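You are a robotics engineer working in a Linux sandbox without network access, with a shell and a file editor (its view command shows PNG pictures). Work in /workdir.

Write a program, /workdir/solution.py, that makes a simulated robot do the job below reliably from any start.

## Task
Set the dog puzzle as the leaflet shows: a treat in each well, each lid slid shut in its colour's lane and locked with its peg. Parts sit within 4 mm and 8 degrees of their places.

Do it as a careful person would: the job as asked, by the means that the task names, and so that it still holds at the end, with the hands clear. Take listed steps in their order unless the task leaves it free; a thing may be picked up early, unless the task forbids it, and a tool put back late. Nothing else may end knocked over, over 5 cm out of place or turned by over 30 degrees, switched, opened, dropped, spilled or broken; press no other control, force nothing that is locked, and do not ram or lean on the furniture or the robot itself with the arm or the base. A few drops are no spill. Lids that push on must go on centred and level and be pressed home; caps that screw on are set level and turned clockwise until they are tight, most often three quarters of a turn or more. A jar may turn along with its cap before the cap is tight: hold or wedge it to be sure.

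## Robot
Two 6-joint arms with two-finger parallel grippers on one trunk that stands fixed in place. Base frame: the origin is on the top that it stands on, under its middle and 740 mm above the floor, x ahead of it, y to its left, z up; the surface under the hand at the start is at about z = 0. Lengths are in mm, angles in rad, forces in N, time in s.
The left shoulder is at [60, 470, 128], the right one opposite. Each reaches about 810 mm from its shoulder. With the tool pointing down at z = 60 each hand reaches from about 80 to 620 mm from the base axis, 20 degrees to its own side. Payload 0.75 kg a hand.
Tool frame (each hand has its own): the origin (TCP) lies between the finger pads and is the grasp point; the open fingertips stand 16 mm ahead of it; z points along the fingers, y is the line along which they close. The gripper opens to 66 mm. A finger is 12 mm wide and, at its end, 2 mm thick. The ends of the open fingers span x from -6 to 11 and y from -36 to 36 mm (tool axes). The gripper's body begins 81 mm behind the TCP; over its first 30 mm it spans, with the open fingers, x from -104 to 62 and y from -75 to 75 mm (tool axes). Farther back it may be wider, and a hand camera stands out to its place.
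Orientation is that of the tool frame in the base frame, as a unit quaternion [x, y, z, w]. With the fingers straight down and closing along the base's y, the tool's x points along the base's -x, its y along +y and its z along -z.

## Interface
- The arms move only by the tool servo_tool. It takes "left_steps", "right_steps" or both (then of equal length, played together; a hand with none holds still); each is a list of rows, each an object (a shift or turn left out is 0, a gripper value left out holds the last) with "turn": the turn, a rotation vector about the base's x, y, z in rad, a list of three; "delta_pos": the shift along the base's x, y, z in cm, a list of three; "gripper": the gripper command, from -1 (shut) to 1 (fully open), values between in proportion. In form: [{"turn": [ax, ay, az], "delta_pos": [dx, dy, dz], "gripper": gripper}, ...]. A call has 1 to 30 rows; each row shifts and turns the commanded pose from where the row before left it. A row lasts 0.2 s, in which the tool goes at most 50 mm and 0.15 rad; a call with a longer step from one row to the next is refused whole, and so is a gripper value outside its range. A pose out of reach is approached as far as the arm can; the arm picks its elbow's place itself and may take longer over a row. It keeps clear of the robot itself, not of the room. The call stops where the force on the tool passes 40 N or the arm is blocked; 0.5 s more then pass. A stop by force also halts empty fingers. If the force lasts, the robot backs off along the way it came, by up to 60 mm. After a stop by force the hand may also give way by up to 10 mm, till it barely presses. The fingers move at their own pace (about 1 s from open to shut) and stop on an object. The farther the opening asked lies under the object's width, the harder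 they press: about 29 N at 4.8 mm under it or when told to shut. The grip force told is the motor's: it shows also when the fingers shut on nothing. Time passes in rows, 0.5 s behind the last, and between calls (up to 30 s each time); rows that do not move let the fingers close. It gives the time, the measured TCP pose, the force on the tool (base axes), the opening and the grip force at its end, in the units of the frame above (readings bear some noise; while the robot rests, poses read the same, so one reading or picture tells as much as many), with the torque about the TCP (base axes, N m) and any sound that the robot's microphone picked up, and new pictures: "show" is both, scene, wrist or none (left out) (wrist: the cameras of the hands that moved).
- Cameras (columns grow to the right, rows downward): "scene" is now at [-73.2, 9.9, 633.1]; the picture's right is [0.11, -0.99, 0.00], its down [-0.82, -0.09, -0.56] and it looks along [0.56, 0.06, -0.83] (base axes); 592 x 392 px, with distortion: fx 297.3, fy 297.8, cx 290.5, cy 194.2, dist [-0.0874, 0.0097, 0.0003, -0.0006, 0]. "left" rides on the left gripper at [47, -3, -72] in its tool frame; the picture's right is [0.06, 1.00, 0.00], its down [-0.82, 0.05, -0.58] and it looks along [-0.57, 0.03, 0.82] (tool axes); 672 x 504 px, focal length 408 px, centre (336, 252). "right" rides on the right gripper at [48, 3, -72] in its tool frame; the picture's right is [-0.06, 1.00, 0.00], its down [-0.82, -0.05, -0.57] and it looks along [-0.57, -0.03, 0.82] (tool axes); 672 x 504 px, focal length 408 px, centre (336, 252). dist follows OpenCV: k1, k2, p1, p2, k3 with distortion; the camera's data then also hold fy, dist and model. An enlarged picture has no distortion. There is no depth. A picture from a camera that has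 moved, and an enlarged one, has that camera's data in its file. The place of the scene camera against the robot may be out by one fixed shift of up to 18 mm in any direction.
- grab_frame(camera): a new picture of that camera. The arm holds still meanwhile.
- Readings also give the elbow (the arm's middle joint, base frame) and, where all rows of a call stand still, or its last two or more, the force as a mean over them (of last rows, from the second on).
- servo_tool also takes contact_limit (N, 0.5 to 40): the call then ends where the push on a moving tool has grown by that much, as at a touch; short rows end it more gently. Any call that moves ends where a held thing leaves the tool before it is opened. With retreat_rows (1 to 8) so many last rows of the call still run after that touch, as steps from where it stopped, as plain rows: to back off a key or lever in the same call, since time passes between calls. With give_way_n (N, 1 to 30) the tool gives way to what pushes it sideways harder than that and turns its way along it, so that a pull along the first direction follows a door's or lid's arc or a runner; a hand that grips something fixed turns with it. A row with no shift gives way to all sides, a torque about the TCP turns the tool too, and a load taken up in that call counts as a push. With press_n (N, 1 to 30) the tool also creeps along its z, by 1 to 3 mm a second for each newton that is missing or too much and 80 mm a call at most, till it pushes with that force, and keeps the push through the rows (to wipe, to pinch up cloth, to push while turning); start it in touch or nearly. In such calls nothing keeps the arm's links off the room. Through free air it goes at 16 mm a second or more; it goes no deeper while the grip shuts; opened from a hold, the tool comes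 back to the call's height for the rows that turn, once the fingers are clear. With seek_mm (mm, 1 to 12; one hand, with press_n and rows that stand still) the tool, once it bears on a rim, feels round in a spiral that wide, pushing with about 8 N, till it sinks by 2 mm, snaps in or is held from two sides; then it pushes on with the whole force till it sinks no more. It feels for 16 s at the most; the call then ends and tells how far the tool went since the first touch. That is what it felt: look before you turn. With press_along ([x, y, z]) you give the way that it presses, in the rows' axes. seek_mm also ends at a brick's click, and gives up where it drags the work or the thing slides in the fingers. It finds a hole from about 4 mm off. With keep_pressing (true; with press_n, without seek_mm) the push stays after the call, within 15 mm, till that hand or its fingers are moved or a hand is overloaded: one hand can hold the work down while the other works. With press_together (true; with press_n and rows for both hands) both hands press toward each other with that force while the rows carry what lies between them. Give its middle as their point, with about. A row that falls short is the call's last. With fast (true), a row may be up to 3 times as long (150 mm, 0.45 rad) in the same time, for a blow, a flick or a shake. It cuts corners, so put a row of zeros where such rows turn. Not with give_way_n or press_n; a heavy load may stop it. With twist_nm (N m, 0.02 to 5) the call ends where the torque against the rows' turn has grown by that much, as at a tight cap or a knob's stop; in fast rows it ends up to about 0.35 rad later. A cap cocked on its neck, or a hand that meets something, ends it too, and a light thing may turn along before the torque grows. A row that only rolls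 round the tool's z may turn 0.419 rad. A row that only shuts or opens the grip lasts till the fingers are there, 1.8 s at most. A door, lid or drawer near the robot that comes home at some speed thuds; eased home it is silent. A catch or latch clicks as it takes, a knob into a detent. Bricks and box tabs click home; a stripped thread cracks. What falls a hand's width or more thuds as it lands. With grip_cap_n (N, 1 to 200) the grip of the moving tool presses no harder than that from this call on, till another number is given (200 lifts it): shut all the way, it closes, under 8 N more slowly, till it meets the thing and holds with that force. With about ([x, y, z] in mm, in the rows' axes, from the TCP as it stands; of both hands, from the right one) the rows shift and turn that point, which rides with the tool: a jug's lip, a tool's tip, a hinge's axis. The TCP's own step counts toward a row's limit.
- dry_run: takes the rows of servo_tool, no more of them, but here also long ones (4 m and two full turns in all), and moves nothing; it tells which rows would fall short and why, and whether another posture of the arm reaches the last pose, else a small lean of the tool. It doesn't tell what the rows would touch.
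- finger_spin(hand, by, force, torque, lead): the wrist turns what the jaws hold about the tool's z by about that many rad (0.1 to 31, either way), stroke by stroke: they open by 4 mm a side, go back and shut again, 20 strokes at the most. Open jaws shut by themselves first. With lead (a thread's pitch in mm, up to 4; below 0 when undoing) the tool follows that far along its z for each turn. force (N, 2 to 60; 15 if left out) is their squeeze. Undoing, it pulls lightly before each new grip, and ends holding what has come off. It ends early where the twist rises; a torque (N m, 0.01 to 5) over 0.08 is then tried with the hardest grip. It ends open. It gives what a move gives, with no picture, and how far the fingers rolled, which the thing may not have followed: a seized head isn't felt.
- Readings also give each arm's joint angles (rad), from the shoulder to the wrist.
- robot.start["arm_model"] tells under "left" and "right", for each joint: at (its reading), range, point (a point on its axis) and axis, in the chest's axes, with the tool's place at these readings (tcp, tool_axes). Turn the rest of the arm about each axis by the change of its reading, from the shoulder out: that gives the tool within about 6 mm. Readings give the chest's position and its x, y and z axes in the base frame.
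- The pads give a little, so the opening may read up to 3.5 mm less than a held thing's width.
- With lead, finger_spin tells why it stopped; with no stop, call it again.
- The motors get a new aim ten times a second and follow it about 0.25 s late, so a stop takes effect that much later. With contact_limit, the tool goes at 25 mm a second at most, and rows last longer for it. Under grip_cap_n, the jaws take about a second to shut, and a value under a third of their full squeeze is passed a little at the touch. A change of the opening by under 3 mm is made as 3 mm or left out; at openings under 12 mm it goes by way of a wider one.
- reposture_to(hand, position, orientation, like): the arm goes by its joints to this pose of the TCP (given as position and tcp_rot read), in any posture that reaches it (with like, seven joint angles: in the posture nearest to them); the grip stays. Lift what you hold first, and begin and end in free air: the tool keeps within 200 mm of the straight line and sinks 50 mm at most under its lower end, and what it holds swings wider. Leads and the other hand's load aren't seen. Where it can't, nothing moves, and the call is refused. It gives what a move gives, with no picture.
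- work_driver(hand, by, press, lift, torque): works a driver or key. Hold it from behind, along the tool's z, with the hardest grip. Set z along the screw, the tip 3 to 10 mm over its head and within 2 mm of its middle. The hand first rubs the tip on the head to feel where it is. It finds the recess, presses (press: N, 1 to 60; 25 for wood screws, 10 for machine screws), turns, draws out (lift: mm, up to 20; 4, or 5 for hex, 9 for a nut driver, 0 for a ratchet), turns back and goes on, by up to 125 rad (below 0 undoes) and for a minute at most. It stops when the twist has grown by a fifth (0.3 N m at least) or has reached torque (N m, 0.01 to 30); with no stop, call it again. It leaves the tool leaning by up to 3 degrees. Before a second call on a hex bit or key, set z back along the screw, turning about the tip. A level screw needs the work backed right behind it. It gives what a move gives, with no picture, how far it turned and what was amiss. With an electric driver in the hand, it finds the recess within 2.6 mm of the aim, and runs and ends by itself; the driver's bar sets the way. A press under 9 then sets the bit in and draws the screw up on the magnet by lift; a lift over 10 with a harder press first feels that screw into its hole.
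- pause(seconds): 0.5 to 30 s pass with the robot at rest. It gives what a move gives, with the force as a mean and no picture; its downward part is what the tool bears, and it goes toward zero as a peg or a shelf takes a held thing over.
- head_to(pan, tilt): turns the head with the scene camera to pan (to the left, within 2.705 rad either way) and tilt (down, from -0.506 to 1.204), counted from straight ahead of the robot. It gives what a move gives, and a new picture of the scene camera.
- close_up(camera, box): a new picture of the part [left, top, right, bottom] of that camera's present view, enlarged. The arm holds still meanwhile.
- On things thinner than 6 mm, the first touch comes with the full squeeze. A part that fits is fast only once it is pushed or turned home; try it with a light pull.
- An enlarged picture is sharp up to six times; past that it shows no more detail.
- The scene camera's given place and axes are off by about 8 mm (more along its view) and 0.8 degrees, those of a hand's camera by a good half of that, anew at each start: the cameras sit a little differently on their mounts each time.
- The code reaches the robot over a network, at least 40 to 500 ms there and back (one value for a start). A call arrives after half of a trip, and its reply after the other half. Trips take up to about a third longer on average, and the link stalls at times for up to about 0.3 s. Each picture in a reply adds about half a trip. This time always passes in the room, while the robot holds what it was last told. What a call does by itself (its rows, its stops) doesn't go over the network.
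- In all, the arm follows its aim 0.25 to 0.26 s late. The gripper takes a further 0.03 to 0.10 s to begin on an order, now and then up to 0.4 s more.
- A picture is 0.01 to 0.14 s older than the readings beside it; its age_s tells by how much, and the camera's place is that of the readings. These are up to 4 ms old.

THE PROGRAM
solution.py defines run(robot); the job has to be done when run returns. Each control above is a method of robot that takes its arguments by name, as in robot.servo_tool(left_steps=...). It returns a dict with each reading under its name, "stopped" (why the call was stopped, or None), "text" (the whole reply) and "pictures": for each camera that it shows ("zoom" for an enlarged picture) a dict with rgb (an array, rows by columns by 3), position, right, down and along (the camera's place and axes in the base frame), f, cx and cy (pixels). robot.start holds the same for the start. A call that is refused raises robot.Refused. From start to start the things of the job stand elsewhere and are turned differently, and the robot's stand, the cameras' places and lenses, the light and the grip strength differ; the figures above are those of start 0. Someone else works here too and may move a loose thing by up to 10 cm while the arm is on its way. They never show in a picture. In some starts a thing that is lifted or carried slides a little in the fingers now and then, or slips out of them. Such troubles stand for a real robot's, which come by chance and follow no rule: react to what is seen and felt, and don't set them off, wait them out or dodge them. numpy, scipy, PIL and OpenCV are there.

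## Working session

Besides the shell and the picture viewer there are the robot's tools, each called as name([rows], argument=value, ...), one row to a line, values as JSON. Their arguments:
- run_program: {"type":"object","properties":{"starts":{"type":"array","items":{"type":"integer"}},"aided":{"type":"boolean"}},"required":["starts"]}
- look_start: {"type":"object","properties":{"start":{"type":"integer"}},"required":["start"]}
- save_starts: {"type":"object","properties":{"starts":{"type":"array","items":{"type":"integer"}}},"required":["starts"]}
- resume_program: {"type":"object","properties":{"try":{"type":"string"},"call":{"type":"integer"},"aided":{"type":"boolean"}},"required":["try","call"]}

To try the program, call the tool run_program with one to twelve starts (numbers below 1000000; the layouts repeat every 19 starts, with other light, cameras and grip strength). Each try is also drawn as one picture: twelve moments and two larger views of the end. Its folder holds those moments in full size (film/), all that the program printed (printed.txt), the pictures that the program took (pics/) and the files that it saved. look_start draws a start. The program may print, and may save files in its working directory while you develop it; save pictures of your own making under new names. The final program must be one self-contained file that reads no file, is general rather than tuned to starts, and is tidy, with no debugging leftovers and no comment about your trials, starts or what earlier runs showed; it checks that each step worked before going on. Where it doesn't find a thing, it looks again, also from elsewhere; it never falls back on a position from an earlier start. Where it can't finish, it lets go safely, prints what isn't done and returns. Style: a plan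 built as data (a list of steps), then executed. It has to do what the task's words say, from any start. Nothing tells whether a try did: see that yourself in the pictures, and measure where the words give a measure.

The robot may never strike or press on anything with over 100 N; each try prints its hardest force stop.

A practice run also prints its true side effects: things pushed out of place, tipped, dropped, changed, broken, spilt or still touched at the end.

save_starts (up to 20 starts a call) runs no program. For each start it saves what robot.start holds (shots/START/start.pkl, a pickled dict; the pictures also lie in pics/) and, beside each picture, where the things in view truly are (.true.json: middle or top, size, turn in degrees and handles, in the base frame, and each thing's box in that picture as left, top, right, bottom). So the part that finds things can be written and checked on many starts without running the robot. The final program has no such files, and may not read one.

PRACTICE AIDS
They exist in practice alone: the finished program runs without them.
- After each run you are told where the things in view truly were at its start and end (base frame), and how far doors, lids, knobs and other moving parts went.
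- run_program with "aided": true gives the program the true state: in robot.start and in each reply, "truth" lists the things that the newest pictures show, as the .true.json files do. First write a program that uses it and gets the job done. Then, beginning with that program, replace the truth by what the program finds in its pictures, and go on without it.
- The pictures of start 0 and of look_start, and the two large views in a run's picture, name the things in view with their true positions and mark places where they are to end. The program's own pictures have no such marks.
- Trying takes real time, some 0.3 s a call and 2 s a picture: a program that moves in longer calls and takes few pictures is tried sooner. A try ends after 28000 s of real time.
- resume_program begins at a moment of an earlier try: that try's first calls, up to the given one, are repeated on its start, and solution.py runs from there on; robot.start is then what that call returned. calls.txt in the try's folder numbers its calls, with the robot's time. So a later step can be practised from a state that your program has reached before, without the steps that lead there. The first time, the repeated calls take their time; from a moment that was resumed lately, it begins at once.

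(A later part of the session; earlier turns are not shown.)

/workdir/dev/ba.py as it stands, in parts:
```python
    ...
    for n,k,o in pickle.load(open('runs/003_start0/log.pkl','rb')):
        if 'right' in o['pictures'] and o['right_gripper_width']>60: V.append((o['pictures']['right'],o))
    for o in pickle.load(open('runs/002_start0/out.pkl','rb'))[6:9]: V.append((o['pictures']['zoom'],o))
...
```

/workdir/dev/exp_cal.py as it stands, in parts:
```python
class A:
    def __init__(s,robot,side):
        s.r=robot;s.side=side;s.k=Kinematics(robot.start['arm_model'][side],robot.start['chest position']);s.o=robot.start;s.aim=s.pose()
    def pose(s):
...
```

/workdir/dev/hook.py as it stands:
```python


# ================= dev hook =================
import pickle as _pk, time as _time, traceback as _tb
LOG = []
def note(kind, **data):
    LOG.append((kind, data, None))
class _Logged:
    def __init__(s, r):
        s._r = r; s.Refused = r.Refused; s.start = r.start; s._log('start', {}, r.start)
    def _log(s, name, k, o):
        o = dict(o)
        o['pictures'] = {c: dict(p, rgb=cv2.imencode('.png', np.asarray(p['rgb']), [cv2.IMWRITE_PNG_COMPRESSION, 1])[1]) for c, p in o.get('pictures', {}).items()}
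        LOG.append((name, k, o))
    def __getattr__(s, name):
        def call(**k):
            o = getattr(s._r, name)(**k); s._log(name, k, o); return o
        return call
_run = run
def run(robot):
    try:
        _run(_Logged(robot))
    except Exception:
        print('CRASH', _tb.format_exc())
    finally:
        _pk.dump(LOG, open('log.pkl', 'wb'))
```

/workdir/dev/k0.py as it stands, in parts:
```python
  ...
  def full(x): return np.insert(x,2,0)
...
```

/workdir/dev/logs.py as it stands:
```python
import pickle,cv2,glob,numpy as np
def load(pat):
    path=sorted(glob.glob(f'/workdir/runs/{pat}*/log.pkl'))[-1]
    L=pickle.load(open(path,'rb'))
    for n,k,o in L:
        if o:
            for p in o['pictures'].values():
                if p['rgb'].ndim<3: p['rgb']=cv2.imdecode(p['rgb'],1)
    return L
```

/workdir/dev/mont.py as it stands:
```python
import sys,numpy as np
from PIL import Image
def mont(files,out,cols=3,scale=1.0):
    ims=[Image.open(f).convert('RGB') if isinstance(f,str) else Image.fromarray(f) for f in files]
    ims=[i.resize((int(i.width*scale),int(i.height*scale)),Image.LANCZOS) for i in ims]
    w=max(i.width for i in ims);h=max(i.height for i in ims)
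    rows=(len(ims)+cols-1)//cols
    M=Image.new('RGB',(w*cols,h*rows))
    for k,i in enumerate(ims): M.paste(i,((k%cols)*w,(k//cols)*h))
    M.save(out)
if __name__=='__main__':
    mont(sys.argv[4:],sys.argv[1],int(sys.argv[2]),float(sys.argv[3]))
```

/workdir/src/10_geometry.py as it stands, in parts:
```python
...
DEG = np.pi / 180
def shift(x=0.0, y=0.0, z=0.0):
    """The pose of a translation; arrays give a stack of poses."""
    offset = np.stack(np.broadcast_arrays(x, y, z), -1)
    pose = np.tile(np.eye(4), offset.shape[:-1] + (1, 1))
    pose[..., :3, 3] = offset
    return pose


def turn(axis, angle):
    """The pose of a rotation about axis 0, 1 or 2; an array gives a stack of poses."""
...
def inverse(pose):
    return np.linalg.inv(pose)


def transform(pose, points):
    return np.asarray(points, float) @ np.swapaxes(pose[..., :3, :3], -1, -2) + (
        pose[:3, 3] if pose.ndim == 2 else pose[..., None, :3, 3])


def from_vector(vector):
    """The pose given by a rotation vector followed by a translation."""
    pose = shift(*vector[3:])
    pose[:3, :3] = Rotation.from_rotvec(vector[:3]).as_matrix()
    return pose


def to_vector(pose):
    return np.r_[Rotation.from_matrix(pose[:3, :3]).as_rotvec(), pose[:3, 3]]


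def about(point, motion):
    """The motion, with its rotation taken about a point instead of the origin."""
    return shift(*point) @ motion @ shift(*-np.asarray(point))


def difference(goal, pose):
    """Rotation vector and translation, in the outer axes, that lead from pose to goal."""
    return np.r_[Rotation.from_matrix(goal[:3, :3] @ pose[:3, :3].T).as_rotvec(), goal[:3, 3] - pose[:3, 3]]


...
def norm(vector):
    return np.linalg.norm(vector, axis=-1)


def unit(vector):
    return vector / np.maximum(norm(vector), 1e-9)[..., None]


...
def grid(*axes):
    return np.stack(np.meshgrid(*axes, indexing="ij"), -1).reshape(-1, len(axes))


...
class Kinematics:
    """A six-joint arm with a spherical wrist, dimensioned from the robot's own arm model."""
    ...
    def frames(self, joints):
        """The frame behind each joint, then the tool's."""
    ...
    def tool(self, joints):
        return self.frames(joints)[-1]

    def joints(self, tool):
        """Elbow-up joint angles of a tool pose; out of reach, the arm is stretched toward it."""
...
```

View /workdir/dev/m.png

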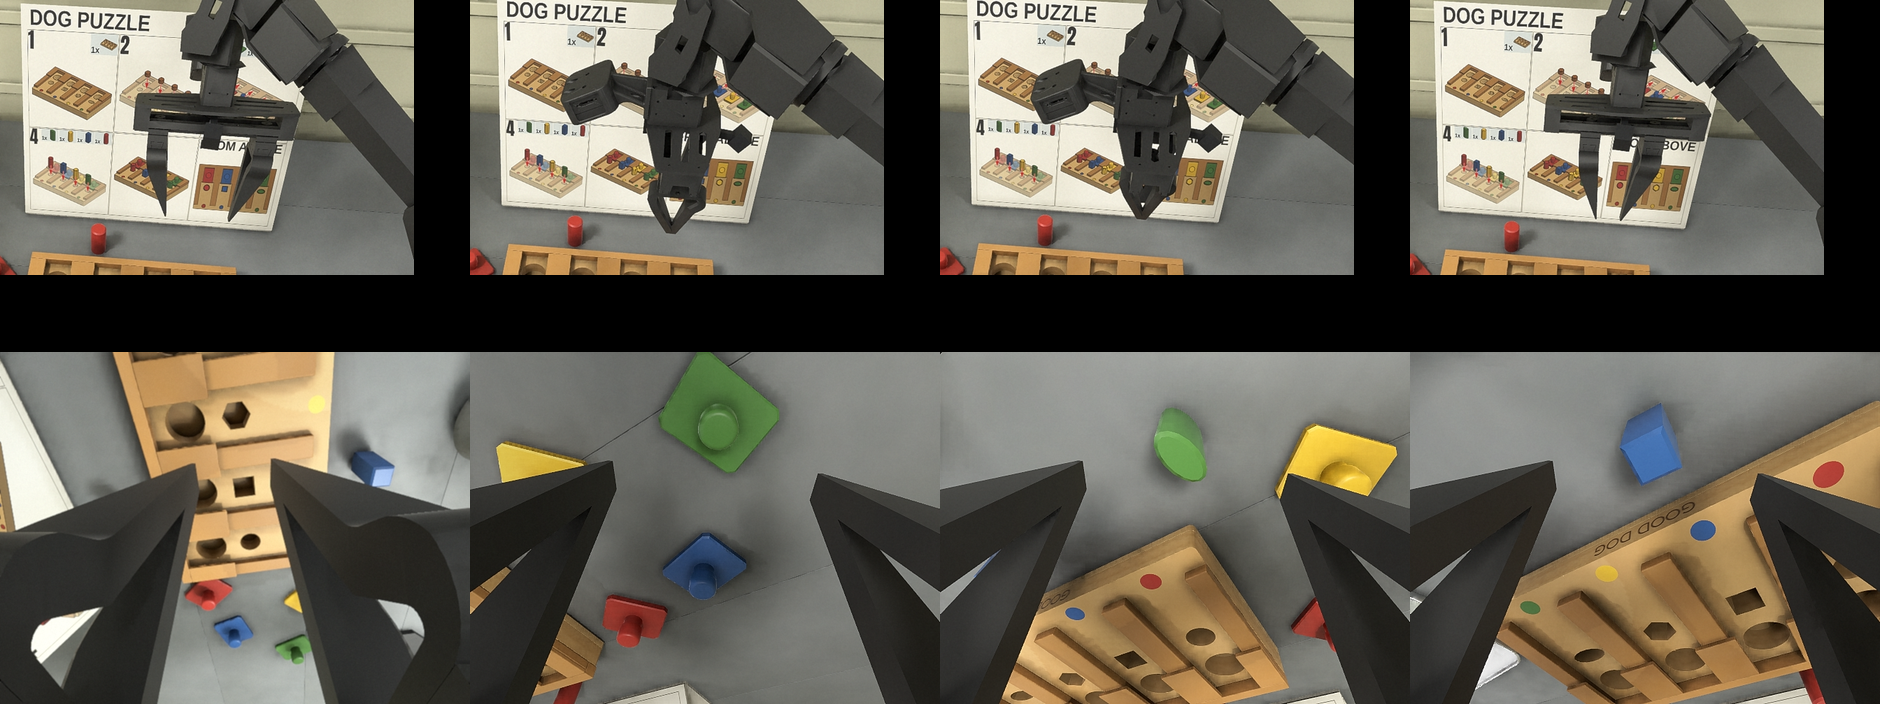

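```bash
cd /workdir
cat > dev/colstat.py <<'E'
import pickle,json,numpy as np,cv2,sys
sys.path.insert(0,'/workdir')
rows={}
for s in range(19):
    d=pickle.load(open(f'/workdir/shots/{s}/start.pkl','rb'));out=[]
    for c,p in d['pictures'].items():
        rgb=p['rgb'].astype(np.float32);mx=rgb.max(2);sat=1-rgb.min(2)/np.maximum(mx,1)
        g=(sat<.3)&(mx>70)&(mx<190)
        if c=='scene': g[:130]=0;g[:,:120]=0;g[:,-120:]=0
        grey=np.median(rgb[g]/rgb[g].mean(1)[:,None],0)
        hp=rgb.mean(2)-cv2.GaussianBlur(rgb.mean(2),(0,0),2)
        out.append(f"{grey.round(2)} v{np.median(mx[g]):.0f} n{1.48*np.median(np.abs(hp[g])):.1f}")
        hsv=cv2.cvtColor(cv2.GaussianBlur(rgb/grey/255,(0,0),.7).astype(np.float32),cv2.COLOR_RGB2HSV)
        for t in json.load(open(f'/workdir/shots/{s}/pics/000_{c}.true.json'))['things']:
            if 'box' not in t or t['name'] in('leaflet','treat dish'): continue
            l,u,r,b=t['box'];a=hsv[u:b,l:r].reshape(-1,3);m=(a[:,1]>.33)&(a[:,2]>.15)
            if m.sum()<30 or m.mean()<.4: continue
            a=a[m];a[:,0]=(a[:,0]+60)%360-60
            if c=='scene' : a=a[a[:,1]>np.percentile(a[:,1],30)]
            rows.setdefault(t['name'],[]).append(np.r_[np.percentile(a[:,0],[15,50,85]),np.percentile(a[:,1],[15,50]),np.median(a[:,2])])
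    if s<10: print(s,*out,sep=' | ')
np.set_printoptions(precision=2,suppress=True,linewidth=200)
for k,v in sorted(rows.items()):
    v=np.array(v);print(k,len(v),np.percentile(v,3,0),np.median(v,0),np.percentile(v,97,0))
E
python3 dev/colstat.py
```

```text
0 | [1.02 1.   0.98] v113 n1.7 | [1.03 1.01 0.97] v107 n2.2 | [1.04 1.02 0.95] v105 n1.2
1 | [0.92 1.02 1.06] v116 n1.9 | [0.96 1.   1.04] v133 n1.6 | [1.05 1.01 0.94] v106 n1.7
2 | [0.95 1.01 1.05] v106 n1.1 | [1.04 1.   0.97] v107 n2.8 | [0.97 1.01 1.02] v136 n1.1
3 | [0.96 1.   1.04] v146 n1.3 | [0.98 1.   1.02] v112 n1.3 | [0.97 1.   1.03] v148 n2.6
4 | [1.02 1.01 0.98] v121 n2.4 | [1.   1.02 0.98] v123 n1.1 | [1.01 1.01 0.98] v109 n2.3
5 | [1.04 1.01 0.95] v131 n1.6 | [1.03 1.02 0.95] v115 n1.7 | [1.1  1.01 0.89] v132 n0.9
6 | [1.   1.02 0.98] v146 n1.7 | [0.99 1.02 0.99] v134 n1.4 | [1.01 1.02 0.96] v120 n1.3
7 | [1.02 1.02 0.96] v129 n1.7 | [1.01 1.03 0.96] v128 n0.9 | [1.04 1.02 0.94] v128 n0.8
8 | [0.98 1.   1.01] v125 n1.8 | [1.03 1.   0.98] v90 n1.8 | [1.09 0.99 0.92] v122 n1.4
9 | [1.01 1.02 0.97] v147 n1.4 | [0.99 1.03 0.98] v142 n1.5 | [1.05 1.02 0.93] v131 n1.3
blue sliding lid 27 [216.5  217.18 218.08   0.43   0.47   0.4 ] [217.67 218.29 219.12   0.55   0.59   0.54] [218.4  219.29 220.32   0.57   0.61   0.72]
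dog puzzle board 51 [28.99 30.51 32.45  0.41  0.47  0.49] [30.04 31.44 33.28  0.47  0.53  0.63] [30.97 33.46 34.86  0.51  0.56  0.79]
dog treat 132 [18.2  19.6  21.41  0.43  0.48  0.41] [21.34 22.75 23.73  0.5   0.57  0.56] [23.04 24.07 25.15  0.54  0.64  0.68]
green sliding lid 27 [94.01 98.2  99.99  0.39  0.42  0.3 ] [100.   101.12 102.63   0.45   0.47   0.45] [101.58 103.36 104.84   0.46   0.48   0.54]
oval peg 29 [ 96.58  99.55 101.56   0.37   0.43   0.24] [100.37 102.57 104.34   0.42   0.46   0.38] [102.28 104.98 109.89   0.47   0.5    0.6 ]
red sliding lid 32 [2.85 3.55 4.1  0.57 0.65 0.46] [3.48 4.25 4.99 0.64 0.69 0.6 ] [4.38 4.98 6.2  0.68 0.71 0.72]
round peg 28 [1.06 2.34 2.95 0.45 0.63 0.39] [2.59 3.3  4.09 0.6  0.67 0.56] [3.63 4.48 6.37 0.63 0.7  0.76]
six-sided peg 31 [41.56 43.02 43.84  0.51  0.64  0.48] [42.86 44.29 45.07  0.61  0.71  0.69] [43.95 46.18 48.96  0.64  0.74  0.87]
square peg 26 [215.89 217.18 217.95   0.47   0.54   0.33] [217.31 218.03 219.06   0.54   0.59   0.52] [218.33 219.42 221.36   0.57   0.64   0.65]
yellow sliding lid 28 [40.79 42.28 43.18  0.55  0.64  0.55] [43.1  44.05 45.11  0.66  0.72  0.82] [43.82 46.79 49.05  0.7   0.75  0.93]
```

```bash
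cd /workdir && cat > src/20_models.py <<'E'
# ---------------------------------------------------------------- the things

OTHER, RED, BLUE, YELLOW, GREEN, BROWN, WOOD, DARK = range(8)
COLOUR_NAMES = {RED: "red", BLUE: "blue", YELLOW: "yellow", GREEN: "green"}

# The board's frame lies under its middle: x runs across the lanes, y from the dots to the wells.
LANE_X = {RED: -112.5, BLUE: -37.5, YELLOW: 37.5, GREEN: 112.5}
BOARD_HALF = np.array([156.0, 92.0])
DECK_Z, RAIL_Z, LIP_Z = 30.2, 37.7, 42.0
LANE_HALF, GAP_HALF = 26.3, 20.1
DOT_Y, RAIL_Y, HOLE_Y, LIP_Y, WELL_Y, WALL_Y = -78.0, -74.0, -0.95, 21.9, 48.1, 80.0
DOT_RADIUS, WELL_RADIUS = 7.85, 18.95
WELL_FLOOR_Z, HOLE_FLOOR_Z, DISH_Z = 8.0, 6.0, 4.0
LID_SHUT_Y, LID_LAID_Y = 50.0, -20.0


def ellipse(a, b, count=32):
    angles = np.arange(count) * 2 * np.pi / count
    return np.c_[a * np.cos(angles), b * np.sin(angles)]


def peg_section(colour, grow=0.0):
    """The outline of a peg as it stands in the board, grown by a margin."""
    if colour == RED:
        return ellipse(12.0 + grow, 12.0 + grow)
    if colour == GREEN:
        return ellipse(15.4 + grow, 8.5 + grow)
    sides, across, first = (4, 11.0, np.pi / 4) if colour == BLUE else (6, 11.5, np.pi / 6)
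    angles = first + np.arange(sides) * 2 * np.pi / sides
    return np.c_[np.cos(angles), np.sin(angles)] * (across + grow) / np.cos(np.pi / sides)


def plate_section(grow=0.0):
    x, y, cut = 25.0 + grow, 30.0 + grow, 3.0
    quarter = np.array([[x, y - cut], [x - cut, y]])
    return np.vstack([quarter * signs for signs in grid([1, -1], [1, -1])])


def prism(section, low, high, bevels):
    """The corners of an upright convex piece with bevelled lower and upper rims."""
    levels = [(low, -bevels[0]), (low + bevels[0], 0.0), (high - bevels[1], 0.0), (high, -bevels[1])]
    return np.vstack([np.pad(section(grow), ((0, 0), (0, 1)), constant_values=z) for z, grow in levels])


def disc(radius):
    return lambda grow: ellipse(radius + grow, radius + grow)


@dataclass(eq=False)
class Shape:
    """A part as a union of convex pieces; its frame lies in the middle of its underside."""
    kind: str
    colour: int
    pieces: list
    height: float
    symmetry: int           # equal positions per full turn; 0 for a round part

    @property
    def corners(self):
        return np.vstack(self.pieces)

    @property
    def middle(self):
        return np.array([0, 0, self.height / 2])

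    def __str__(self):
        return f"{COLOUR_NAMES.get(self.colour, 'dog')} {self.kind}"


PLATE_HEIGHT, KNOB_RADIUS = 6.5, 11.0
TREAT = Shape("treat", BROWN, [prism(disc(13.0), 0, 16, (2.0, 2.0))], 16.0, 0)
LIDS = {colour: Shape("lid", colour, [prism(plate_section, 0, PLATE_HEIGHT, (1.0, 1.0)),
                                      prism(disc(KNOB_RADIUS), PLATE_HEIGHT, 31, (0.0, 2.0))], 31.0, 2)
        for colour in LANE_X}
PEGS = {colour: Shape("peg", colour, [prism(lambda grow, c=colour: peg_section(c, grow), 0, 52, (1.5, 1.5))],
                      52.0, symmetry)
        for colour, symmetry in {RED: 0, BLUE: 4, YELLOW: 6, GREEN: 2}.items()}

HOLE, RIM, RAIL, DOT = range(4)


class BoardModel:
    """Points along the board's edges, and the boxes that can hide them."""

    def __init__(self):
        self.samples, boxes = [], [[[-BOARD_HALF[0], WALL_Y, DECK_Z], [*BOARD_HALF, LIP_Z]]]
        for colour, x in LANE_X.items():
            self.ring(peg_section(colour, 0.47) + [x, HOLE_Y], DECK_Z, HOLE, 3.0)
            self.ring(ellipse(WELL_RADIUS, WELL_RADIUS) + [x, WELL_Y], DECK_Z, HOLE, 4.0)
            self.ring(ellipse(DOT_RADIUS, DOT_RADIUS, 16) + [x, DOT_Y], DECK_Z, DOT, 3.0)
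            self.line([x - GAP_HALF, WALL_Y, LIP_Z], [x + GAP_HALF, WALL_Y, LIP_Z], RAIL)
        lanes, (right, back) = np.array(list(LANE_X.values())), BOARD_HALF
        for half, low, high, front, rear in ((LANE_HALF, DECK_Z, RAIL_Z, RAIL_Y, LIP_Y),
                                             (GAP_HALF, RAIL_Z, LIP_Z, LIP_Y, WALL_Y)):
            for a, b in zip(np.r_[-right, lanes + half], np.r_[lanes - half, right]):
                self.line([a, rear, high], [a, front, high], RIM if a == -right else RAIL)
                self.line([a, front, high], [b, front, high], RAIL)
                self.line([b, front, high], [b, rear, high], RIM if b == right else RAIL)
                boxes.append([[a, front, low], [b, WALL_Y, high]])
        self.line([right, back, LIP_Z], [-right, back, LIP_Z], RIM)
        self.line([6 - right, -back - 0.2, DECK_Z], [right - 6, -back - 0.2, DECK_Z], RIM)
        self.points, self.tangents, self.kinds = (np.concatenate(column) for column in zip(*self.samples))
        self.boxes = np.array(boxes)

    def line(self, start, end, kind, spacing=6.0):
        run = np.subtract(end, start)
        count = max(1, round(norm(run) / spacing))
        self.samples.append((start + (np.arange(count)[:, None] + 0.5) / count * run,
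                             np.tile(unit(run), (count, 1)), np.full(count, kind)))

    def ring(self, outline, z, kind, spacing):
        for start, end in zip(outline, np.roll(outline, -1, 0)):
            self.line(np.r_[start, z], np.r_[end, z], kind, spacing)

    def outline(self, view, pose):
        """The edge points that a camera sees when the board lies at pose in its frame."""
        rays = inverse(pose)[:3, 3] - self.points
        rays[np.abs(rays) < 1e-6] = 1e-6
        enter = (self.boxes[None, :, 0] + 0.05 - self.points[:, None]) / rays[:, None]
        leave = (self.boxes[None, :, 1] - 0.05 - self.points[:, None]) / rays[:, None]
        hidden = np.maximum(enter, leave).min(2) > np.maximum(np.minimum(enter, leave).max(2), 0)
        seen = ~hidden.any(1)
        return self.points[seen], self.tangents[seen], self.kinds[seen]


BOARD = BoardModel()


E
cat > src/30_vision.py <<'E'
# ---------------------------------------------------------------- pictures

# Colour classes after grey balance: hue range in degrees and least saturation.
HUES = {RED: (-20, 11, 0.33), BROWN: (11, 26, 0.33), WOOD: (26, 50, 0.25), YELLOW: (39.5, 68, 0.48),
        GREEN: (75, 145, 0.25), BLUE: (200, 240, 0.27)}


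def grey_of(picture):
    """A camera's colour cast, taken from the grey table that fills most of its picture."""
    height, width = picture["rgb"].shape[:2]
    pixels = picture["rgb"][height // 8:-height // 8:2, width // 5:-width // 5:2].reshape(-1, 3).astype(float)
    tint = pixels / np.maximum(pixels.mean(1, keepdims=True), 1)
    lit, grey = (pixels.max(1) > 60) & (pixels.max(1) < 200), np.ones(3)
    for tolerance in (0.17, 0.08):
        near = lit & (np.abs(tint - grey).max(1) < tolerance)
        if near.sum() > 300:
            grey = np.median(tint[near], 0)
    return grey


class View:
    """An undistorted, colour-balanced picture with its pixels sorted into colour classes."""

    def __init__(self, picture, grey):
        rgb = np.asarray(picture["rgb"], np.float32)
        self.focal, self.centre = picture["f"], np.array([picture["cx"], picture["cy"]]) - 0.5
        if np.any(picture.get("dist", 0)):
            lens = np.array([[self.focal, 0, self.centre[0]], [0, picture["fy"], self.centre[1]], [0, 0, 1]])
            ideal = lens.copy()
            ideal[1, 1] = self.focal
            rgb = cv2.undistort(rgb, lens, np.asarray(picture["dist"], float), None, ideal)
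        self.size = np.array(rgb.shape[1::-1])
        self.read = shift(*picture["position"])
        self.read[:3, :3] = Rotation.from_matrix(np.c_[picture["right"], picture["down"], picture["along"]]).as_matrix()
        self.image = cv2.GaussianBlur(rgb / grey.astype(np.float32), (0, 0), 0.7)
        hue, saturation, value = np.moveaxis(cv2.cvtColor(self.image, cv2.COLOR_RGB2HSV), -1, 0)
        hue = (hue + 60) % 360 - 60
        self.labels = np.where(value < 62, DARK, OTHER).astype(np.uint8)
        for colour, (low, high, least) in HUES.items():
            self.labels[(hue > low) & (hue <= high) & (saturation > least) & (saturation * value > 16)] = colour
        self.hidden = np.zeros(self.labels.shape, np.uint8)
        self.contrast = None

    def project(self, points):
        return points[..., :2] / np.maximum(points[..., 2:], 5.0) * self.focal + self.centre

    def ray(self, pixels):
        flat = (np.asarray(pixels, float) - self.centre) / self.focal
        return np.concatenate([flat, np.ones(flat.shape[:-1] + (1,))], -1)

    def on_level(self, camera, pixels, height):
        """Where the pixels' rays meet a level plane, for a camera at this pose."""
        rays = self.ray(pixels) @ camera[:3, :3].T
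        return camera[:3, 3] + rays * ((height - camera[2, 3]) / np.minimum(rays[..., 2], -0.05))[..., None]

    def lookup(self, layer, pixels):
        index = np.clip(np.rint(pixels).astype(int), 0, self.size - 1)
        return layer[index[..., 1], index[..., 0]]

    def shows(self, pixels, margin=4):
        return ((pixels > margin) & (pixels < self.size - margin - 1)).all(-1) & (self.lookup(self.hidden, pixels) == 0)

    def polygons(self, pieces, pose):
        """The silhouette of each convex piece that lies in front of the camera."""
        placed = [transform(pose, piece) for piece in pieces]
        return [cv2.convexHull(self.project(piece).astype(np.float32))[:, 0]
                for piece in placed if piece[:, 2].max() > 20]

    def mask(self, pieces, pose, grow=0):
        mask = np.zeros(self.labels.shape, np.uint8)
        for polygon in self.polygons(pieces, pose):
            cv2.fillConvexPoly(mask, np.rint(polygon * 8).astype(np.int32), 1, shift=3)
        return cv2.dilate(mask, np.ones((2 * grow + 1,) * 2, np.uint8)) if grow else mask

    def hide(self, pieces, pose, grow=3):
        self.hidden |= self.mask(pieces, pose, grow)

    def edges(self, pose, points, tangents):
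        """Pixels, pixel tangents and outward normals of model edge points."""
        pixels = self.project(transform(pose, points))
        along = unit(self.project(transform(pose, points + 0.1 * tangents)) - pixels)
        return pixels, along, along[:, ::-1] * [-1, 1]

    def find_edges(self, pixels, along, normals, radius, rate):
        """Looks along each normal for the best step in colour; gives its offset and whether there is one.

        rate(steps, inner, outer) weighs each candidate by its step and the classes on its two sides.
        """
        offsets = np.arange(-radius - 3, radius + 3.1, 0.5)
        track = pixels[:, None] + offsets[:, None] * normals[:, None]
        profile = sum(cv2.remap(self.image, (track + side * along[:, None]).astype(np.float32), None,
                                cv2.INTER_LINEAR, borderMode=cv2.BORDER_REPLICATE) for side in (-1.2, 0, 1.2)) / 3
        labels = self.lookup(self.labels, track)
        steps = profile[:, 6:-4] - profile[:, 4:-6]
        strength = norm(steps)
        peak = np.zeros(strength.shape, bool)
        peak[:, 1:-1] = (strength[:, 1:-1] >= strength[:, :-2]) & (strength[:, 1:-1] > strength[:, 2:])
        offsets = offsets[5:-5]
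        contrast = strength / (profile[:, 5:-5].mean(2) + 25)
        score = np.sqrt(contrast) * (contrast > 0.04) * peak * rate(steps, labels[:, :-10], labels[:, 10:])
        score *= self.shows(track[:, 5:-5], 2) * np.exp(-0.5 * (offsets / radius) ** 2)
        rows, best = np.arange(len(pixels)), score.argmax(1).clip(1, len(offsets) - 2)
        before, at, after = (strength[rows, best + k] for k in (-1, 0, 1))
        fraction = np.clip(0.5 * (before - after) / np.minimum(before - 2 * at + after, -1e-6), -1, 1)
        return offsets[best] + 0.5 * fraction, score[rows, best] > 0


@dataclass
class Fit:
    """A model's pose in the camera's frame."""
    pose: np.ndarray
    information: np.ndarray     # of a small motion in the model's frame, from the picture alone
    matched: int
    expected: int

    @property
    def share(self):
        return self.matched / max(self.expected, 1)


def adjoint(pose):
    """Turns a small motion given in pose's frame into the same motion given in the outer frame."""
    matrix = np.kron(np.eye(2), pose[:3, :3])
    matrix[3:, :3] = np.cross(pose[:3, 3], pose[:3, :3].T).T
    return matrix


@dataclass
class Prior:
    """An expected pose, with the covariance of a small motion in the model's frame."""
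    pose: np.ndarray
    covariance: np.ndarray


def spread(turns, shifts, frame=np.eye(4)):
    """The covariance of independent turns about and shifts along the axes of a frame."""
    carry = adjoint(frame)
    return carry @ np.diag(np.r_[np.ones(3) * turns, np.ones(3) * shifts] ** 2) @ carry.T


def fit_edges(view, outline, rater, pose, prior, radii):
    """Moves a model until its edges lie on the picture's, looking ever nearer to them."""
    pull = np.linalg.inv(prior.covariance)
    for radius in radii:
        points, tangents, kinds = outline(view, pose)
        pixels, along, normals = view.edges(pose, points, tangents)
        shown = view.shows(pixels) & (transform(pose, points)[:, 2] > 20)
        if shown.sum() < 8:
            return Fit(pose, np.zeros((6, 6)), 0, 0)
        offsets, found = view.find_edges(pixels[shown], along[shown], normals[shown], radius, rater(kinds[shown]))
        points, pixels, normals = (column[shown][found] for column in (points, pixels, normals))
        goals = (pixels * normals).sum(1) + offsets[found]
        for scale in np.array([0.6, 0.35, 0.25]) * radius:
            placed = transform(pose, points)
            errors = goals - (view.project(placed) * normals).sum(1)
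            slope = np.c_[normals, -(normals * placed[:, :2]).sum(1) / placed[:, 2]] * view.focal / placed[:, 2:]
            slope = slope @ pose[:3, :3]
            jacobian = np.c_[np.cross(points, slope), slope]
            weights = 1 / (1 + (errors / scale) ** 2) ** 2 / max(1.3, 0.3 * radius) ** 2
            information = jacobian.T @ (jacobian * weights[:, None])
            gradient = jacobian.T @ (weights * errors) + pull @ to_vector(inverse(pose) @ prior.pose)
            pose = pose @ from_vector(np.linalg.solve(information + pull, gradient))
    return Fit(pose, information, int((np.abs(errors) < 1.0).sum()), int(shown.sum()))


def board_rater(kinds):
    kinds = kinds[:, None]

    def rate(steps, inner, outer):
        wood_in, wood_out = np.isin(inner, (WOOD, BROWN)), np.isin(outer, (WOOD, BROWN))
        hole = wood_out & (wood_in | (inner == DARK)) & (steps.sum(2) > 0)
        dot = wood_out & (inner >= RED) & (inner <= GREEN)
        return np.select([kinds == HOLE, kinds == DOT, kinds == RIM], [hole, dot, wood_in], wood_in & wood_out)
    return rate


def board_contrast(view):
    """Half-size maps of how well each pixel suits each kind of board edge, in 12 directions."""
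    if view.contrast is None:
        wood = cv2.morphologyEx(np.isin(view.labels, (WOOD, BROWN)).astype(np.float32), cv2.MORPH_CLOSE, np.ones((3, 3)))
        inside = cv2.erode(np.maximum(wood, view.labels == DARK) * (view.hidden == 0), np.ones((5, 5)))
        inside *= cv2.dilate(wood, np.ones((9, 9)))
        angles = np.arange(12)[:, None, None] * np.pi / 6
        slopes = []
        for layer, weight in ((np.log(view.image.mean(2) + 15), inside), (wood, view.hidden == 0)):
            smooth = cv2.GaussianBlur(layer, (0, 0), 1.0)
            du, dv = (cv2.pyrDown(cv2.GaussianBlur(cv2.Sobel(smooth, -1, *order) * weight, (0, 0), 1.5))
                      for order in ((1, 0), (0, 1)))
            slopes.append((du * np.cos(angles) + dv * np.sin(angles)).astype(np.float32))
        light, wooden = slopes
        view.contrast = np.stack([np.clip(2 * light, -1, 1), np.clip(-wooden, -0.5, 0.5),
                                  np.clip(2 * np.abs(light), 0, 0.4), np.clip(wooden, -1, 1)])
    return view.contrast


def search_board(view, poses, reach, keep):
    """Slides each trial pose over the picture by up to reach pixels; gives the best matches."""
    half = reach // 2
    maps = np.pad(board_contrast(view), ((0, 0), (0, 0), (2 * half,) * 2, (2 * half,) * 2))
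    windows = np.lib.stride_tricks.sliding_window_view(maps, (2 * half + 1,) * 2, (2, 3))
    results = []
    for pose in poses:
        points, tangents, kinds = BOARD.outline(view, pose)
        pixels, _, normals = view.edges(pose, points, tangents)
        near = ((pixels > 2 - reach) & (pixels < view.size + reach - 4)).all(1) & (transform(pose, points)[:, 2] > 20)
        if near.sum() < 20:
            continue
        u, v = np.rint(pixels[near] / 2).astype(int).T + half
        bins = np.rint(np.arctan2(normals[near, 1], normals[near, 0]) * 6 / np.pi).astype(int) % 12
        votes = windows[kinds[near], bins, v, u].sum(0)
        slide = 2.0 * (np.array(np.unravel_index(votes.argmax(), votes.shape))[::-1] - half)
        middle = pixels[near].mean(0)
        swing = np.cross(unit(view.ray(middle)), unit(view.ray(middle + slide)))
        results.append((votes.max(), from_vector(np.r_[swing, 0, 0, 0]) @ pose))
    return [pose for _, pose in sorted(results, key=lambda result: -result[0])[:keep]]


def fit_board(view, prior, poses, reach, keep=3):
    """The best fit of the board that starts from one of the trial poses."""
    fits = [fit_edges(view, BOARD.outline, board_rater, pose, prior, (12, 9, 6, 4, 3, 2))
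            for pose in search_board(view, poses, reach, keep)]
    return max(fits, key=lambda fit: fit.matched - 0.3 * fit.expected, default=Fit(prior.pose, np.zeros((6, 6)), 0, 0))


def part_outline(shape):
    """A function that gives points along a part's silhouette, as BoardModel.outline does."""
    def outline(view, pose):
        points, tangents, polygons = [], [], []
        for piece in shape.pieces:
            pixels = view.project(transform(pose, piece)).astype(np.float32)
            order = cv2.convexHull(pixels, clockwise=True, returnPoints=False)[:, 0]
            loop = np.r_[order, order[0]]
            lengths = np.r_[0, np.cumsum(norm(np.diff(pixels[loop], axis=0)))]
            marks = np.arange(0.5, lengths[-1], max(2.0, lengths[-1] / 160))
            side = np.searchsorted(lengths, marks) - 1
            runs = piece[loop[side + 1]] - piece[loop[side]]
            points.append(piece[loop[side]] + runs * ((marks - lengths[side]) / np.diff(lengths)[side])[:, None])
            tangents.append(unit(runs))
            polygons.append(pixels[order])
        for i, own in enumerate(points):
            pixels = view.project(transform(pose, own))
            for polygon in polygons[:i] + polygons[i + 1:]:
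                free = np.array([cv2.pointPolygonTest(polygon, tuple(pixel), True) < -2 for pixel in pixels], bool)
                points[i], tangents[i], pixels = points[i][free], tangents[i][free], pixels[free]
        points = np.vstack(points)
        return points, np.vstack(tangents), np.full(len(points), shape.colour)
    return outline


def part_rater(kinds):
    kinds = kinds[:, None]
    return lambda steps, inner, outer: (inner == kinds) & (outer != kinds)


def fit_part(view, shape, pose, prior, radii=(10, 7, 5, 3, 2, 2)):
    return fit_edges(view, part_outline(shape), part_rater, pose, prior, radii)


E
cat > dev/lib.py <<'E'
import sys,glob,types,numpy as np
sys.path.insert(0,'/workdir/dev')
from logs import load
from mont import mont
exec(compile(''.join(open(f).read() for f in sorted(glob.glob('/workdir/src/*.py'))),'/tmp/all.py','exec'))
open('/tmp/all.py','w').write(''.join(open(f).read() for f in sorted(glob.glob('/workdir/src/*.py'))))
np.set_printoptions(precision=2,suppress=True,linewidth=200)
def truth_pose(t): return shift(*t['centre'][:2],t['foot_top_z'][0])@turn(2,t['yaw']*DEG)
def find(o,n): 
    r=[t for t in o['truth'] if n in t['name']];return r[0] if r else None
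def draw(view,outline,pose,im=None,col=(0,255,0)):
    im=np.clip(view.image,0,255).astype(np.uint8).copy() if im is None else im
    P=outline(view,pose)[0];px=view.project(transform(pose,P))
    for u,k in zip(px,view.shows(px)):
        if np.abs(u).max()<3000: cv2.circle(im,tuple(np.rint(u).astype(int).tolist()),1,col if k else (255,0,255),-1)
    return im
E
cat > dev/cal1.py <<'E'
from lib import *
import pickle,time
out={}
for name in ('006_start6','006_start3'):
    L=load(name);st=L[0][2];b=find(st,'board')
    for h in ('left','right'):
        g=grey_of(st['pictures'][h]);rows=[];ims=[]
        for n,k,o in L:
            if h not in o['pictures']: continue
            b=find(o,'board') or b;B=truth_pose(b);v=View(o['pictures'][h],g);t0=time.time()
            hit=v.on_level(v.read,v.centre-[0,60],DECK_Z)
            poses=[inverse(v.read)@about(hit,turn(2,a*DEG)@shift(z=z))@B for a in range(-12,13,3) for z in(-10,10)]
            P=inverse(v.read)@B
            f=fit_board(v,Prior(P,spread(.1,20,inverse(P))),poses,90)
            C=B@inverse(f.pose);d=difference(C,v.read)
            print(name,h,f.matched,round(f.share,2),d[:3]/DEG,d[3:],round(time.time()-t0,2))
            if f.matched>130 and f.share>.45: rows.append(dict(read=v.read,cam=C,fit=f.pose,info=f.information,B=B,o={a:c for a,c in o.items() if a!='pictures'}))
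        out[name,h]=(rows,st['arm_model'][h])
pickle.dump(out,open('cal.pkl','wb'))
E
cd dev; python3 cal1.py | cut -c10- | awk 'NR<=20 || NR>56'
```

```text
6 left 263 0.99 [-1.35  0.28 -0.42] [ 0.3  -4.1  -0.99] 0.24
6 left 587 0.81 [-0.97  0.77 -0.22] [-2.04 -5.05 -1.7 ] 0.25
6 left 391 0.67 [-1.    0.99 -0.7 ] [-0.42 -4.77 -0.73] 0.23
6 left 393 0.74 [-0.77 -0.16 -0.13] [-6.57 -1.08 -1.37] 0.24
6 left 467 0.92 [-0.71  0.09 -0.64] [-4.91 -3.42 -0.9 ] 0.22
6 left 478 0.82 [-0.74  0.19 -0.12] [-5.46 -5.45 -0.35] 0.26
6 left 412 0.89 [-1.83  0.37 -0.39] [ 2.98  1.04 -0.39] 0.21
6 left 439 0.79 [-0.66  0.5  -0.19] [-5.59 -3.9  -2.37] 0.25
6 left 505 0.86 [-0.81  0.54 -0.46] [-4.97 -1.95 -4.13] 0.26
6 left 370 0.77 [-0.84  0.72 -0.46] [-0.85 -5.52 -0.75] 0.24
6 left 379 0.77 [-1.01 -0.22 -0.04] [-5.71 -0.12 -0.37] 0.23
6 left 514 0.9 [-0.68  0.21 -0.04] [-4.66 -5.51 -0.13] 0.26
6 left 436 0.77 [-1.17  1.03 -0.73] [ 0.94 -3.65 -0.41] 0.26
6 left 503 0.85 [-1.36  0.57 -0.53] [ 1.97 -2.7  -1.13] 0.25
6 left 351 0.73 [-1.21 -0.01 -0.15] [-2.51  3.77 -1.97] 0.24
6 left 0 0.0 [-0.  0.  0.] [ 0.  0. -0.] 0.06
6 left 54 0.12 [-8.5   0.08 -9.69] [ 17.46  -2.09 -14.13] 0.2
6 left 428 0.83 [-1.01  0.87 -0.01] [-1.08 -4.43 -2.09] 0.24
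6 left 503 0.82 [-1.01  0.92 -0.17] [-1.14 -4.34 -2.41] 0.25
6 right 242 0.94 [-0.95  1.06 -3.01] [ 3.99 -1.56  3.11] 0.18
3 left 295 0.67 [-1.88  0.24  0.08] [-2.93 -2.38  1.79] 0.26
3 left 552 0.85 [-1.87 -0.21  0.26] [-3.38 -2.88  1.25] 0.28
3 right 248 0.73 [0.43 0.88 2.24] [-5.01 -6.71 10.24] 0.19
3 right 523 0.78 [0.25 0.45 1.85] [-0.96 -9.79  8.58] 0.27
3 right 557 0.77 [0.51 0.75 1.95] [ 0.91 -8.98 10.11] 0.28
3 right 616 0.87 [1.1  0.83 2.1 ] [ 5.94 -8.02  8.89] 0.27
3 right 447 0.69 [1.66 0.44 1.96] [ 9.85 -5.97  6.66] 0.25
3 right 611 0.87 [0.53 0.03 1.6 ] [ 3.26 -9.58  6.69] 0.27
3 right 592 0.87 [1.34 0.47 2.22] [ 7.47 -8.26  7.48] 0.28
3 right 449 0.78 [1.8  0.08 2.05] [ 9.74 -6.52  6.54] 0.23
3 right 534 0.79 [0.07 0.52 1.67] [-0.9  -9.32  8.66] 0.25
3 right 593 0.85 [0.62 0.6  1.86] [ 2.73 -8.99  8.99] 0.26
3 right 511 0.76 [0.66 0.39 1.97] [ 1.53 -9.7   8.49] 0.24
3 right 591 0.87 [0.82 0.09 1.69] [ 4.25 -9.66  7.39] 0.26
3 right 596 0.85 [-0.33  0.33  1.53] [ -1.9  -10.25   7.42] 0.25
3 right 640 0.92 [ 0.55 -0.06  1.65] [  2.61 -10.39   6.68] 0.25
3 right 410 0.65 [1.32 0.85 1.98] [ 9.08 -5.38  7.82] 0.24
3 right 0 0.0 [0. 0. 0.] [ 0.  0. -0.] 0.05
3 right 438 0.65 [1.14 0.59 2.92] [-2.4  -9.69 11.91] 0.25
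3 right 596 0.86 [0.96 0.74 2.47] [ 5.67 -9.17  8.86] 0.24
3 right 451 0.65 [0.96 0.7  2.46] [ 5.61 -9.31  9.1 ] 0.24
3 right 370 0.54 [1.11 0.67 2.9 ] [-2.12 -9.53 12.06] 0.25
```

```bash
cd /workdir/dev && sed -i "s/('006_start6','006_start3')/('006_start6','006_start3','003_start0')/; s/for a in range(-12,13,3)/for a in range(-15,16,3)/" cal1.py && python3 cal1.py | grep 003 | cut -c10- && cat > cal2.py <<'E'
from lib import *
import pickle
from scipy.optimize import least_squares
D=pickle.load(open('cal.pkl','rb'))
def tool_of(o,h):
    T=shift(*o[h+'_position']);T[:3,:3]=Rotation.from_quat(o[h+'_tcp_rot']).as_matrix();return T
def grav(k,q):
    F=k.frames(q);ax=[2,1,1,2,1,2]
    masses=[(transform(F[1],k.upper/2),.8),(transform(F[2],[0,0,150]),.85),(transform(F[5],[-10,0,80]),.8)]
    tau=np.zeros(6)
    for j in range(6):
        for i,(c,m) in enumerate(masses):
            if j<=(1,2,5)[i]: tau[j]+=np.cross(c-F[j][:3,3],[0,0,-9.81*m/1000])@F[j][:3,ax[j]]
    return tau
for (name,h),(rows,model) in D.items():
    if len(rows)<8: continue
    k=Kinematics(model,[0,0,128]);Ts=[tool_of(r['o'],h) for r in rows]
    E=np.array([to_vector(inverse(T)@r['read']) for T,r in zip(Ts,rows)]);E0=from_vector(np.median(E,0))
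    Q=[k.joints(r['read']@inverse(E0)) for r in rows];G=[grav(k,q) for q in Q]
    print('==',name,h,len(rows),'E',E.mean(0).round(4),E.std(0))
    for mode in ('off','off+flex','off+flex+play'):
        def res(x,raw=False):
            out=[]
            for r,q,g in zip(rows,Q,G):
                dq=x[:6]*DEG
                if 'flex' in mode: dq=dq+x[18:24]*DEG*g/np.array([1,5,3,.3,.3,.1])
                if 'play' in mode: dq=dq+x[24:30]*DEG*np.tanh(g/np.array([1,.3,.3,.03,.03,.01]))
                C=from_vector(np.r_[x[6:9]*DEG,x[9:12]])@k.tool(q+dq)@from_vector(np.r_[x[12:15]*DEG,x[15:18]])@E0
                d=difference(r['cam']@inverse(E0),C@inverse(E0));out.append(np.r_[d[:3]/DEG,d[3:]])
            if raw: return np.array(out)
            return np.r_[(np.array(out)/[.15,.15,.15,.6,.6,.6]).ravel(),x/np.r_[[3]*6,.2,.2,.5,1,1,1,[.5]*3,[4]*3,[1.5]*12]]
        s=least_squares(res,np.zeros(30),loss='soft_l1');r=res(s.x,True)
        print(mode,'rms',r.std(0),'\n  dq',s.x[:6],'base',s.x[6:12],'eye',s.x[12:18],'\n  flex',s.x[18:24],'play',s.x[24:30])
E
python3 cal2.py
```

```text
0 left 276 0.71 [-2.31  0.69  4.45] [-0.09 -4.16  3.46] 0.23
0 left 0 0.0 [ 3.38  5.72 -4.26] [ -7.57  -3.43 -10.59] 0.11
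0 right 614 0.87 [ 5.99  4.4  -4.04] [-9.29  3.84  8.49] 0.29
0 right 382 0.8 [ 6.21  4.03 -5.52] [-7.32  5.15  8.43] 0.22
0 right 364 0.8 [ 6.29  3.97 -5.64] [-6.65  4.98  8.32] 0.26
0 right 357 0.79 [ 6.28  3.92 -5.64] [-6.98  5.25  8.16] 0.26
0 right 370 0.82 [ 6.3   3.87 -5.58] [-7.02  5.25  8.11] 0.24
0 right 374 0.82 [ 6.28  3.94 -5.67] [-6.95  5.35  8.16] 0.25
0 right 355 0.78 [ 6.28  3.92 -5.67] [-6.89  5.17  8.07] 0.24
0 right 280 0.75 [ 6.14  3.8  -6.29] [-4.39  6.39  8.27] 0.21
0 right 566 0.82 [ 6.31  4.05 -3.58] [-5.8   1.57  8.29] 0.29
0 right 449 0.7 [ 5.58  4.3  -4.02] [-1.68 -0.14 14.96] 0.28
0 right 309 0.75 [ 5.48  4.54 -4.71] [-12.71  -7.88   2.07] 0.23
0 right 250 0.76 [ 5.38  4.62 -6.7 ] [-11.9   -4.4    3.21] 0.2
0 right 105 0.89 [ 5.71  4.27 -5.06] [ -0.72 -15.34  -1.74] 0.14
0 right 503 0.8 [ 5.3   3.94 -2.84] [-10.29 -13.8   -1.93] 0.3
0 right 485 0.74 [ 6.24  4.06 -5.14] [-5.45  6.58  8.63] 0.31
0 right 214 0.89 [ 6.66  3.56 -5.36] [ 7.57 -2.82  7.29] 0.19
== 006_start6 left 17 E [ -0.49  -0.46   1.46  47.62  -2.77 -71.73] [0.   0.   0.   0.27 0.29 0.13]
off rms [0.09 0.12 0.14 0.35 0.45 0.36] 
  dq [-0.03 -0.06  0.2  -0.92 -0.99  0.53] base [ 0.01 -0.12  0.19 -0.02  0.69 -0.02] eye [ 0.18  0.41  0.01 -2.93 -3.24  1.74] 
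  flex [0. 0. 0. 0. 0. 0.] play [0. 0. 0. 0. 0. 0.]
off+flex rms [0.09 0.11 0.13 0.31 0.44 0.27] 
  dq [ 0.03 -0.37  1.16 -0.95 -0.89  0.54] base [-0.02 -0.15  0.13 -0.03  0.24 -0.09] eye [ 0.18  0.38  0.01 -3.   -3.27  2.41] 
  flex [-0.    0.15 -0.78  0.13  0.15  1.1 ] play [0. 0. 0. 0. 0. 0.]
off+flex+play rms [0.09 0.11 0.12 0.31 0.43 0.27] 
  dq [ 0.02 -0.3   0.96 -0.94 -0.87  0.58] base [-0.02 -0.15  0.14 -0.04  0.21 -0.1 ] eye [ 0.18  0.38  0.02 -3.01 -3.28  2.48] 
  flex [-0.    0.16 -0.81  0.19  0.15  0.05] play [-0.   -0.08  0.23 -0.02  0.    0.44]
== 006_start6 right 19 E [ -0.47  -0.5    1.57  47.79   2.58 -71.9 ] [0.   0.   0.   0.62 0.46 0.17]
off rms [0.11 0.14 0.14 0.46 0.41 0.44] 
  dq [-0.65 -0.29 -0.11  0.63  1.95  2.93] base [ 0.03  0.19  0.51  0.28 -0.76 -0.04] eye [-0.   -0.11  0.06 -3.4   0.   -0.8 ] 
  flex [0. 0. 0. 0. 0. 0.] play [0. 0. 0. 0. 0. 0.]
off+flex rms [0.11 0.14 0.13 0.45 0.4  0.43] 
  dq [-0.66 -0.17  0.61  0.64  1.94  2.88] base [ 0.03  0.17  0.5   0.27 -0.69  0.01] eye [-0.01 -0.12  0.06 -3.41  0.   -0.84] 
  flex [-0.   -0.08 -0.59  0.04  0.01  1.38] play [0. 0. 0. 0. 0. 0.]
off+flex+play rms [0.11 0.14 0.12 0.45 0.41 0.43] 
  dq [-0.65 -0.16  0.52  0.62  1.95  2.82] base [ 0.04  0.19  0.5   0.26 -0.63  0.01] eye [-0.01 -0.12  0.06 -3.41  0.02 -0.81] 
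  flex [ 0.   -0.08 -0.63  0.    0.02  0.04] play [-0.   -0.04  0.13  0.02  0.    0.43]
== 006_start3 left 18 E [ -0.49  -0.46   1.46  47.32  -2.86 -71.7 ] [0.   0.   0.   0.26 0.23 0.19]
off rms [0.07 0.08 0.04 0.29 0.24 0.29] 
  dq [-0.43  0.04  0.16 -0.76 -1.89  0.45] base [-0.02 -0.22  0.81 -0.3  -0.87 -0.14] eye [ 0.03  0.11  0.01 -1.33  1.53 -2.98] 
  flex [0. 0. 0. 0. 0. 0.] play [0. 0. 0. 0. 0. 0.]
off+flex rms [0.06 0.08 0.04 0.3  0.24 0.3 ] 
  dq [-0.45  0.07  0.1  -0.75 -1.89  0.44] base [-0.01 -0.2   0.82 -0.29 -0.76 -0.18] eye [ 0.04  0.11  0.01 -1.31  1.52 -3.  ] 
  flex [ 0.   -0.01  0.01 -0.06  0.04 -0.17] play [0. 0. 0. 0. 0. 0.]
off+flex+play rms [0.06 0.07 0.04 0.32 0.24 0.29] 
  dq [-0.46  0.07  0.16 -0.75 -1.9   0.43] base [-0.01 -0.19  0.82 -0.29 -0.74 -0.16] eye [ 0.03  0.12  0.01 -1.29  1.53 -3.06] 
  flex [-0.   -0.02 -0.06 -0.03  0.14 -0.  ] play [ 0.    0.02  0.04 -0.01 -0.05 -0.06]
== 006_start3 right 19 E [ -0.47  -0.5    1.58  47.78   3.53 -71.84] [0.   0.   0.   0.44 0.35 0.18]
off rms [0.03 0.07 0.05 0.21 0.17 0.22] 
  dq [-0.39  0.12 -0.9   1.22  0.96 -2.32] base [ 0.12  0.08  0.11  0.17 -1.69 -0.18] eye [ 0.35 -0.25 -0.05  5.85 -2.96 -6.91] 
  flex [0. 0. 0. 0. 0. 0.] play [0. 0. 0. 0. 0. 0.]
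off+flex rms [0.04 0.07 0.05 0.21 0.16 0.21] 
  dq [-0.44 -0.03 -0.5   1.25  0.99 -2.35] base [ 0.13  0.07  0.13  0.17 -1.32 -0.04] eye [ 0.36 -0.29 -0.05  5.78 -2.96 -6.43] 
  flex [-0.    0.04 -0.27  0.1   0.08  0.62] play [0. 0. 0. 0. 0. 0.]
off+flex+play rms [0.03 0.07 0.05 0.2  0.16 0.21] 
  dq [-0.44 -0.03 -0.36  1.24  1.   -2.37] base [ 0.14  0.08  0.13  0.17 -1.25 -0.04] eye [ 0.36 -0.29 -0.05  5.78 -2.96 -6.4 ] 
  flex [ 0.    0.05 -0.31  0.14  0.09  0.02] play [ 0.   -0.01 -0.09 -0.01  0.    0.25]
== 003_start0 right 15 E [ -0.47  -0.5    1.57  47.48   3.45 -71.74] [0.   0.   0.   0.4  0.39 0.2 ]
off rms [0.13 0.07 0.17 0.62 0.3  0.33] 
  dq [-1.16  0.05 -0.91  6.69 -1.    1.63] base [ 0.18  0.2  -1.77 -0.19 -0.33  0.09] eye [-0.2   0.24  0.04  5.23  6.01  0.23] 
  flex [0. 0. 0. 0. 0. 0.] play [0. 0. 0. 0. 0. 0.]
off+flex rms [0.12 0.08 0.17 0.66 0.28 0.33] 
  dq [-1.2  -0.15 -0.84  6.71 -0.99  1.63] base [ 0.19  0.19 -1.73 -0.2  -0.23  0.06] eye [-0.18  0.23  0.04  5.21  6.01  0.68] 
  flex [-0.    0.08 -0.02 -0.    0.12  0.57] play [0. 0. 0. 0. 0. 0.]
off+flex+play rms [0.12 0.08 0.16 0.65 0.27 0.33] 
  dq [-1.19 -0.14 -0.59  6.7  -1.    1.66] base [ 0.2   0.21 -1.7  -0.19 -0.3   0.07] eye [-0.19  0.23  0.04  5.24  6.03  0.65] 
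  flex [-0.    0.08 -0.07  0.04  0.05  0.06] play [ 0.   -0.03 -0.15 -0.01  0.03  0.43]
```

```bash
cd /workdir
cd dev; cat > fing0.py <<'E'
from lib import *
L=load('003_start0');ims=[]
E=from_vector([-0.47,-0.5,1.57,47.48,3.45,-71.74])
P=[(o['pictures']['right'],o['right_gripper_width']) for n,k,o in L if 'right' in o['pictures']]
for p,w in P[2:5:2]:
    im=(255*(p['rgb']/255.)**.55).astype(np.uint8)[170:400,130:530];im=cv2.resize(im,None,fx=2.3,fy=2.3,interpolation=cv2.INTER_CUBIC)
    for x in range(140,530,20): cv2.line(im,(int((x-129.5)*2.3),0),(int((x-129.5)*2.3),8),(255,0,0));cv2.putText(im,str(x),(int((x-135)*2.3),20),0,.35,(255,0,0))
    for y in range(180,400,20): cv2.line(im,(0,int((y-169.5)*2.3)),(8,int((y-169.5)*2.3)),(255,0,0));cv2.putText(im,str(y),(10,int((y-168)*2.3)),0,.35,(255,0,0))
    ims.append(im);print(w)
mont(ims,'m.png',2)
E
python3 fing0.py
```

```text
45.9
12.9
```

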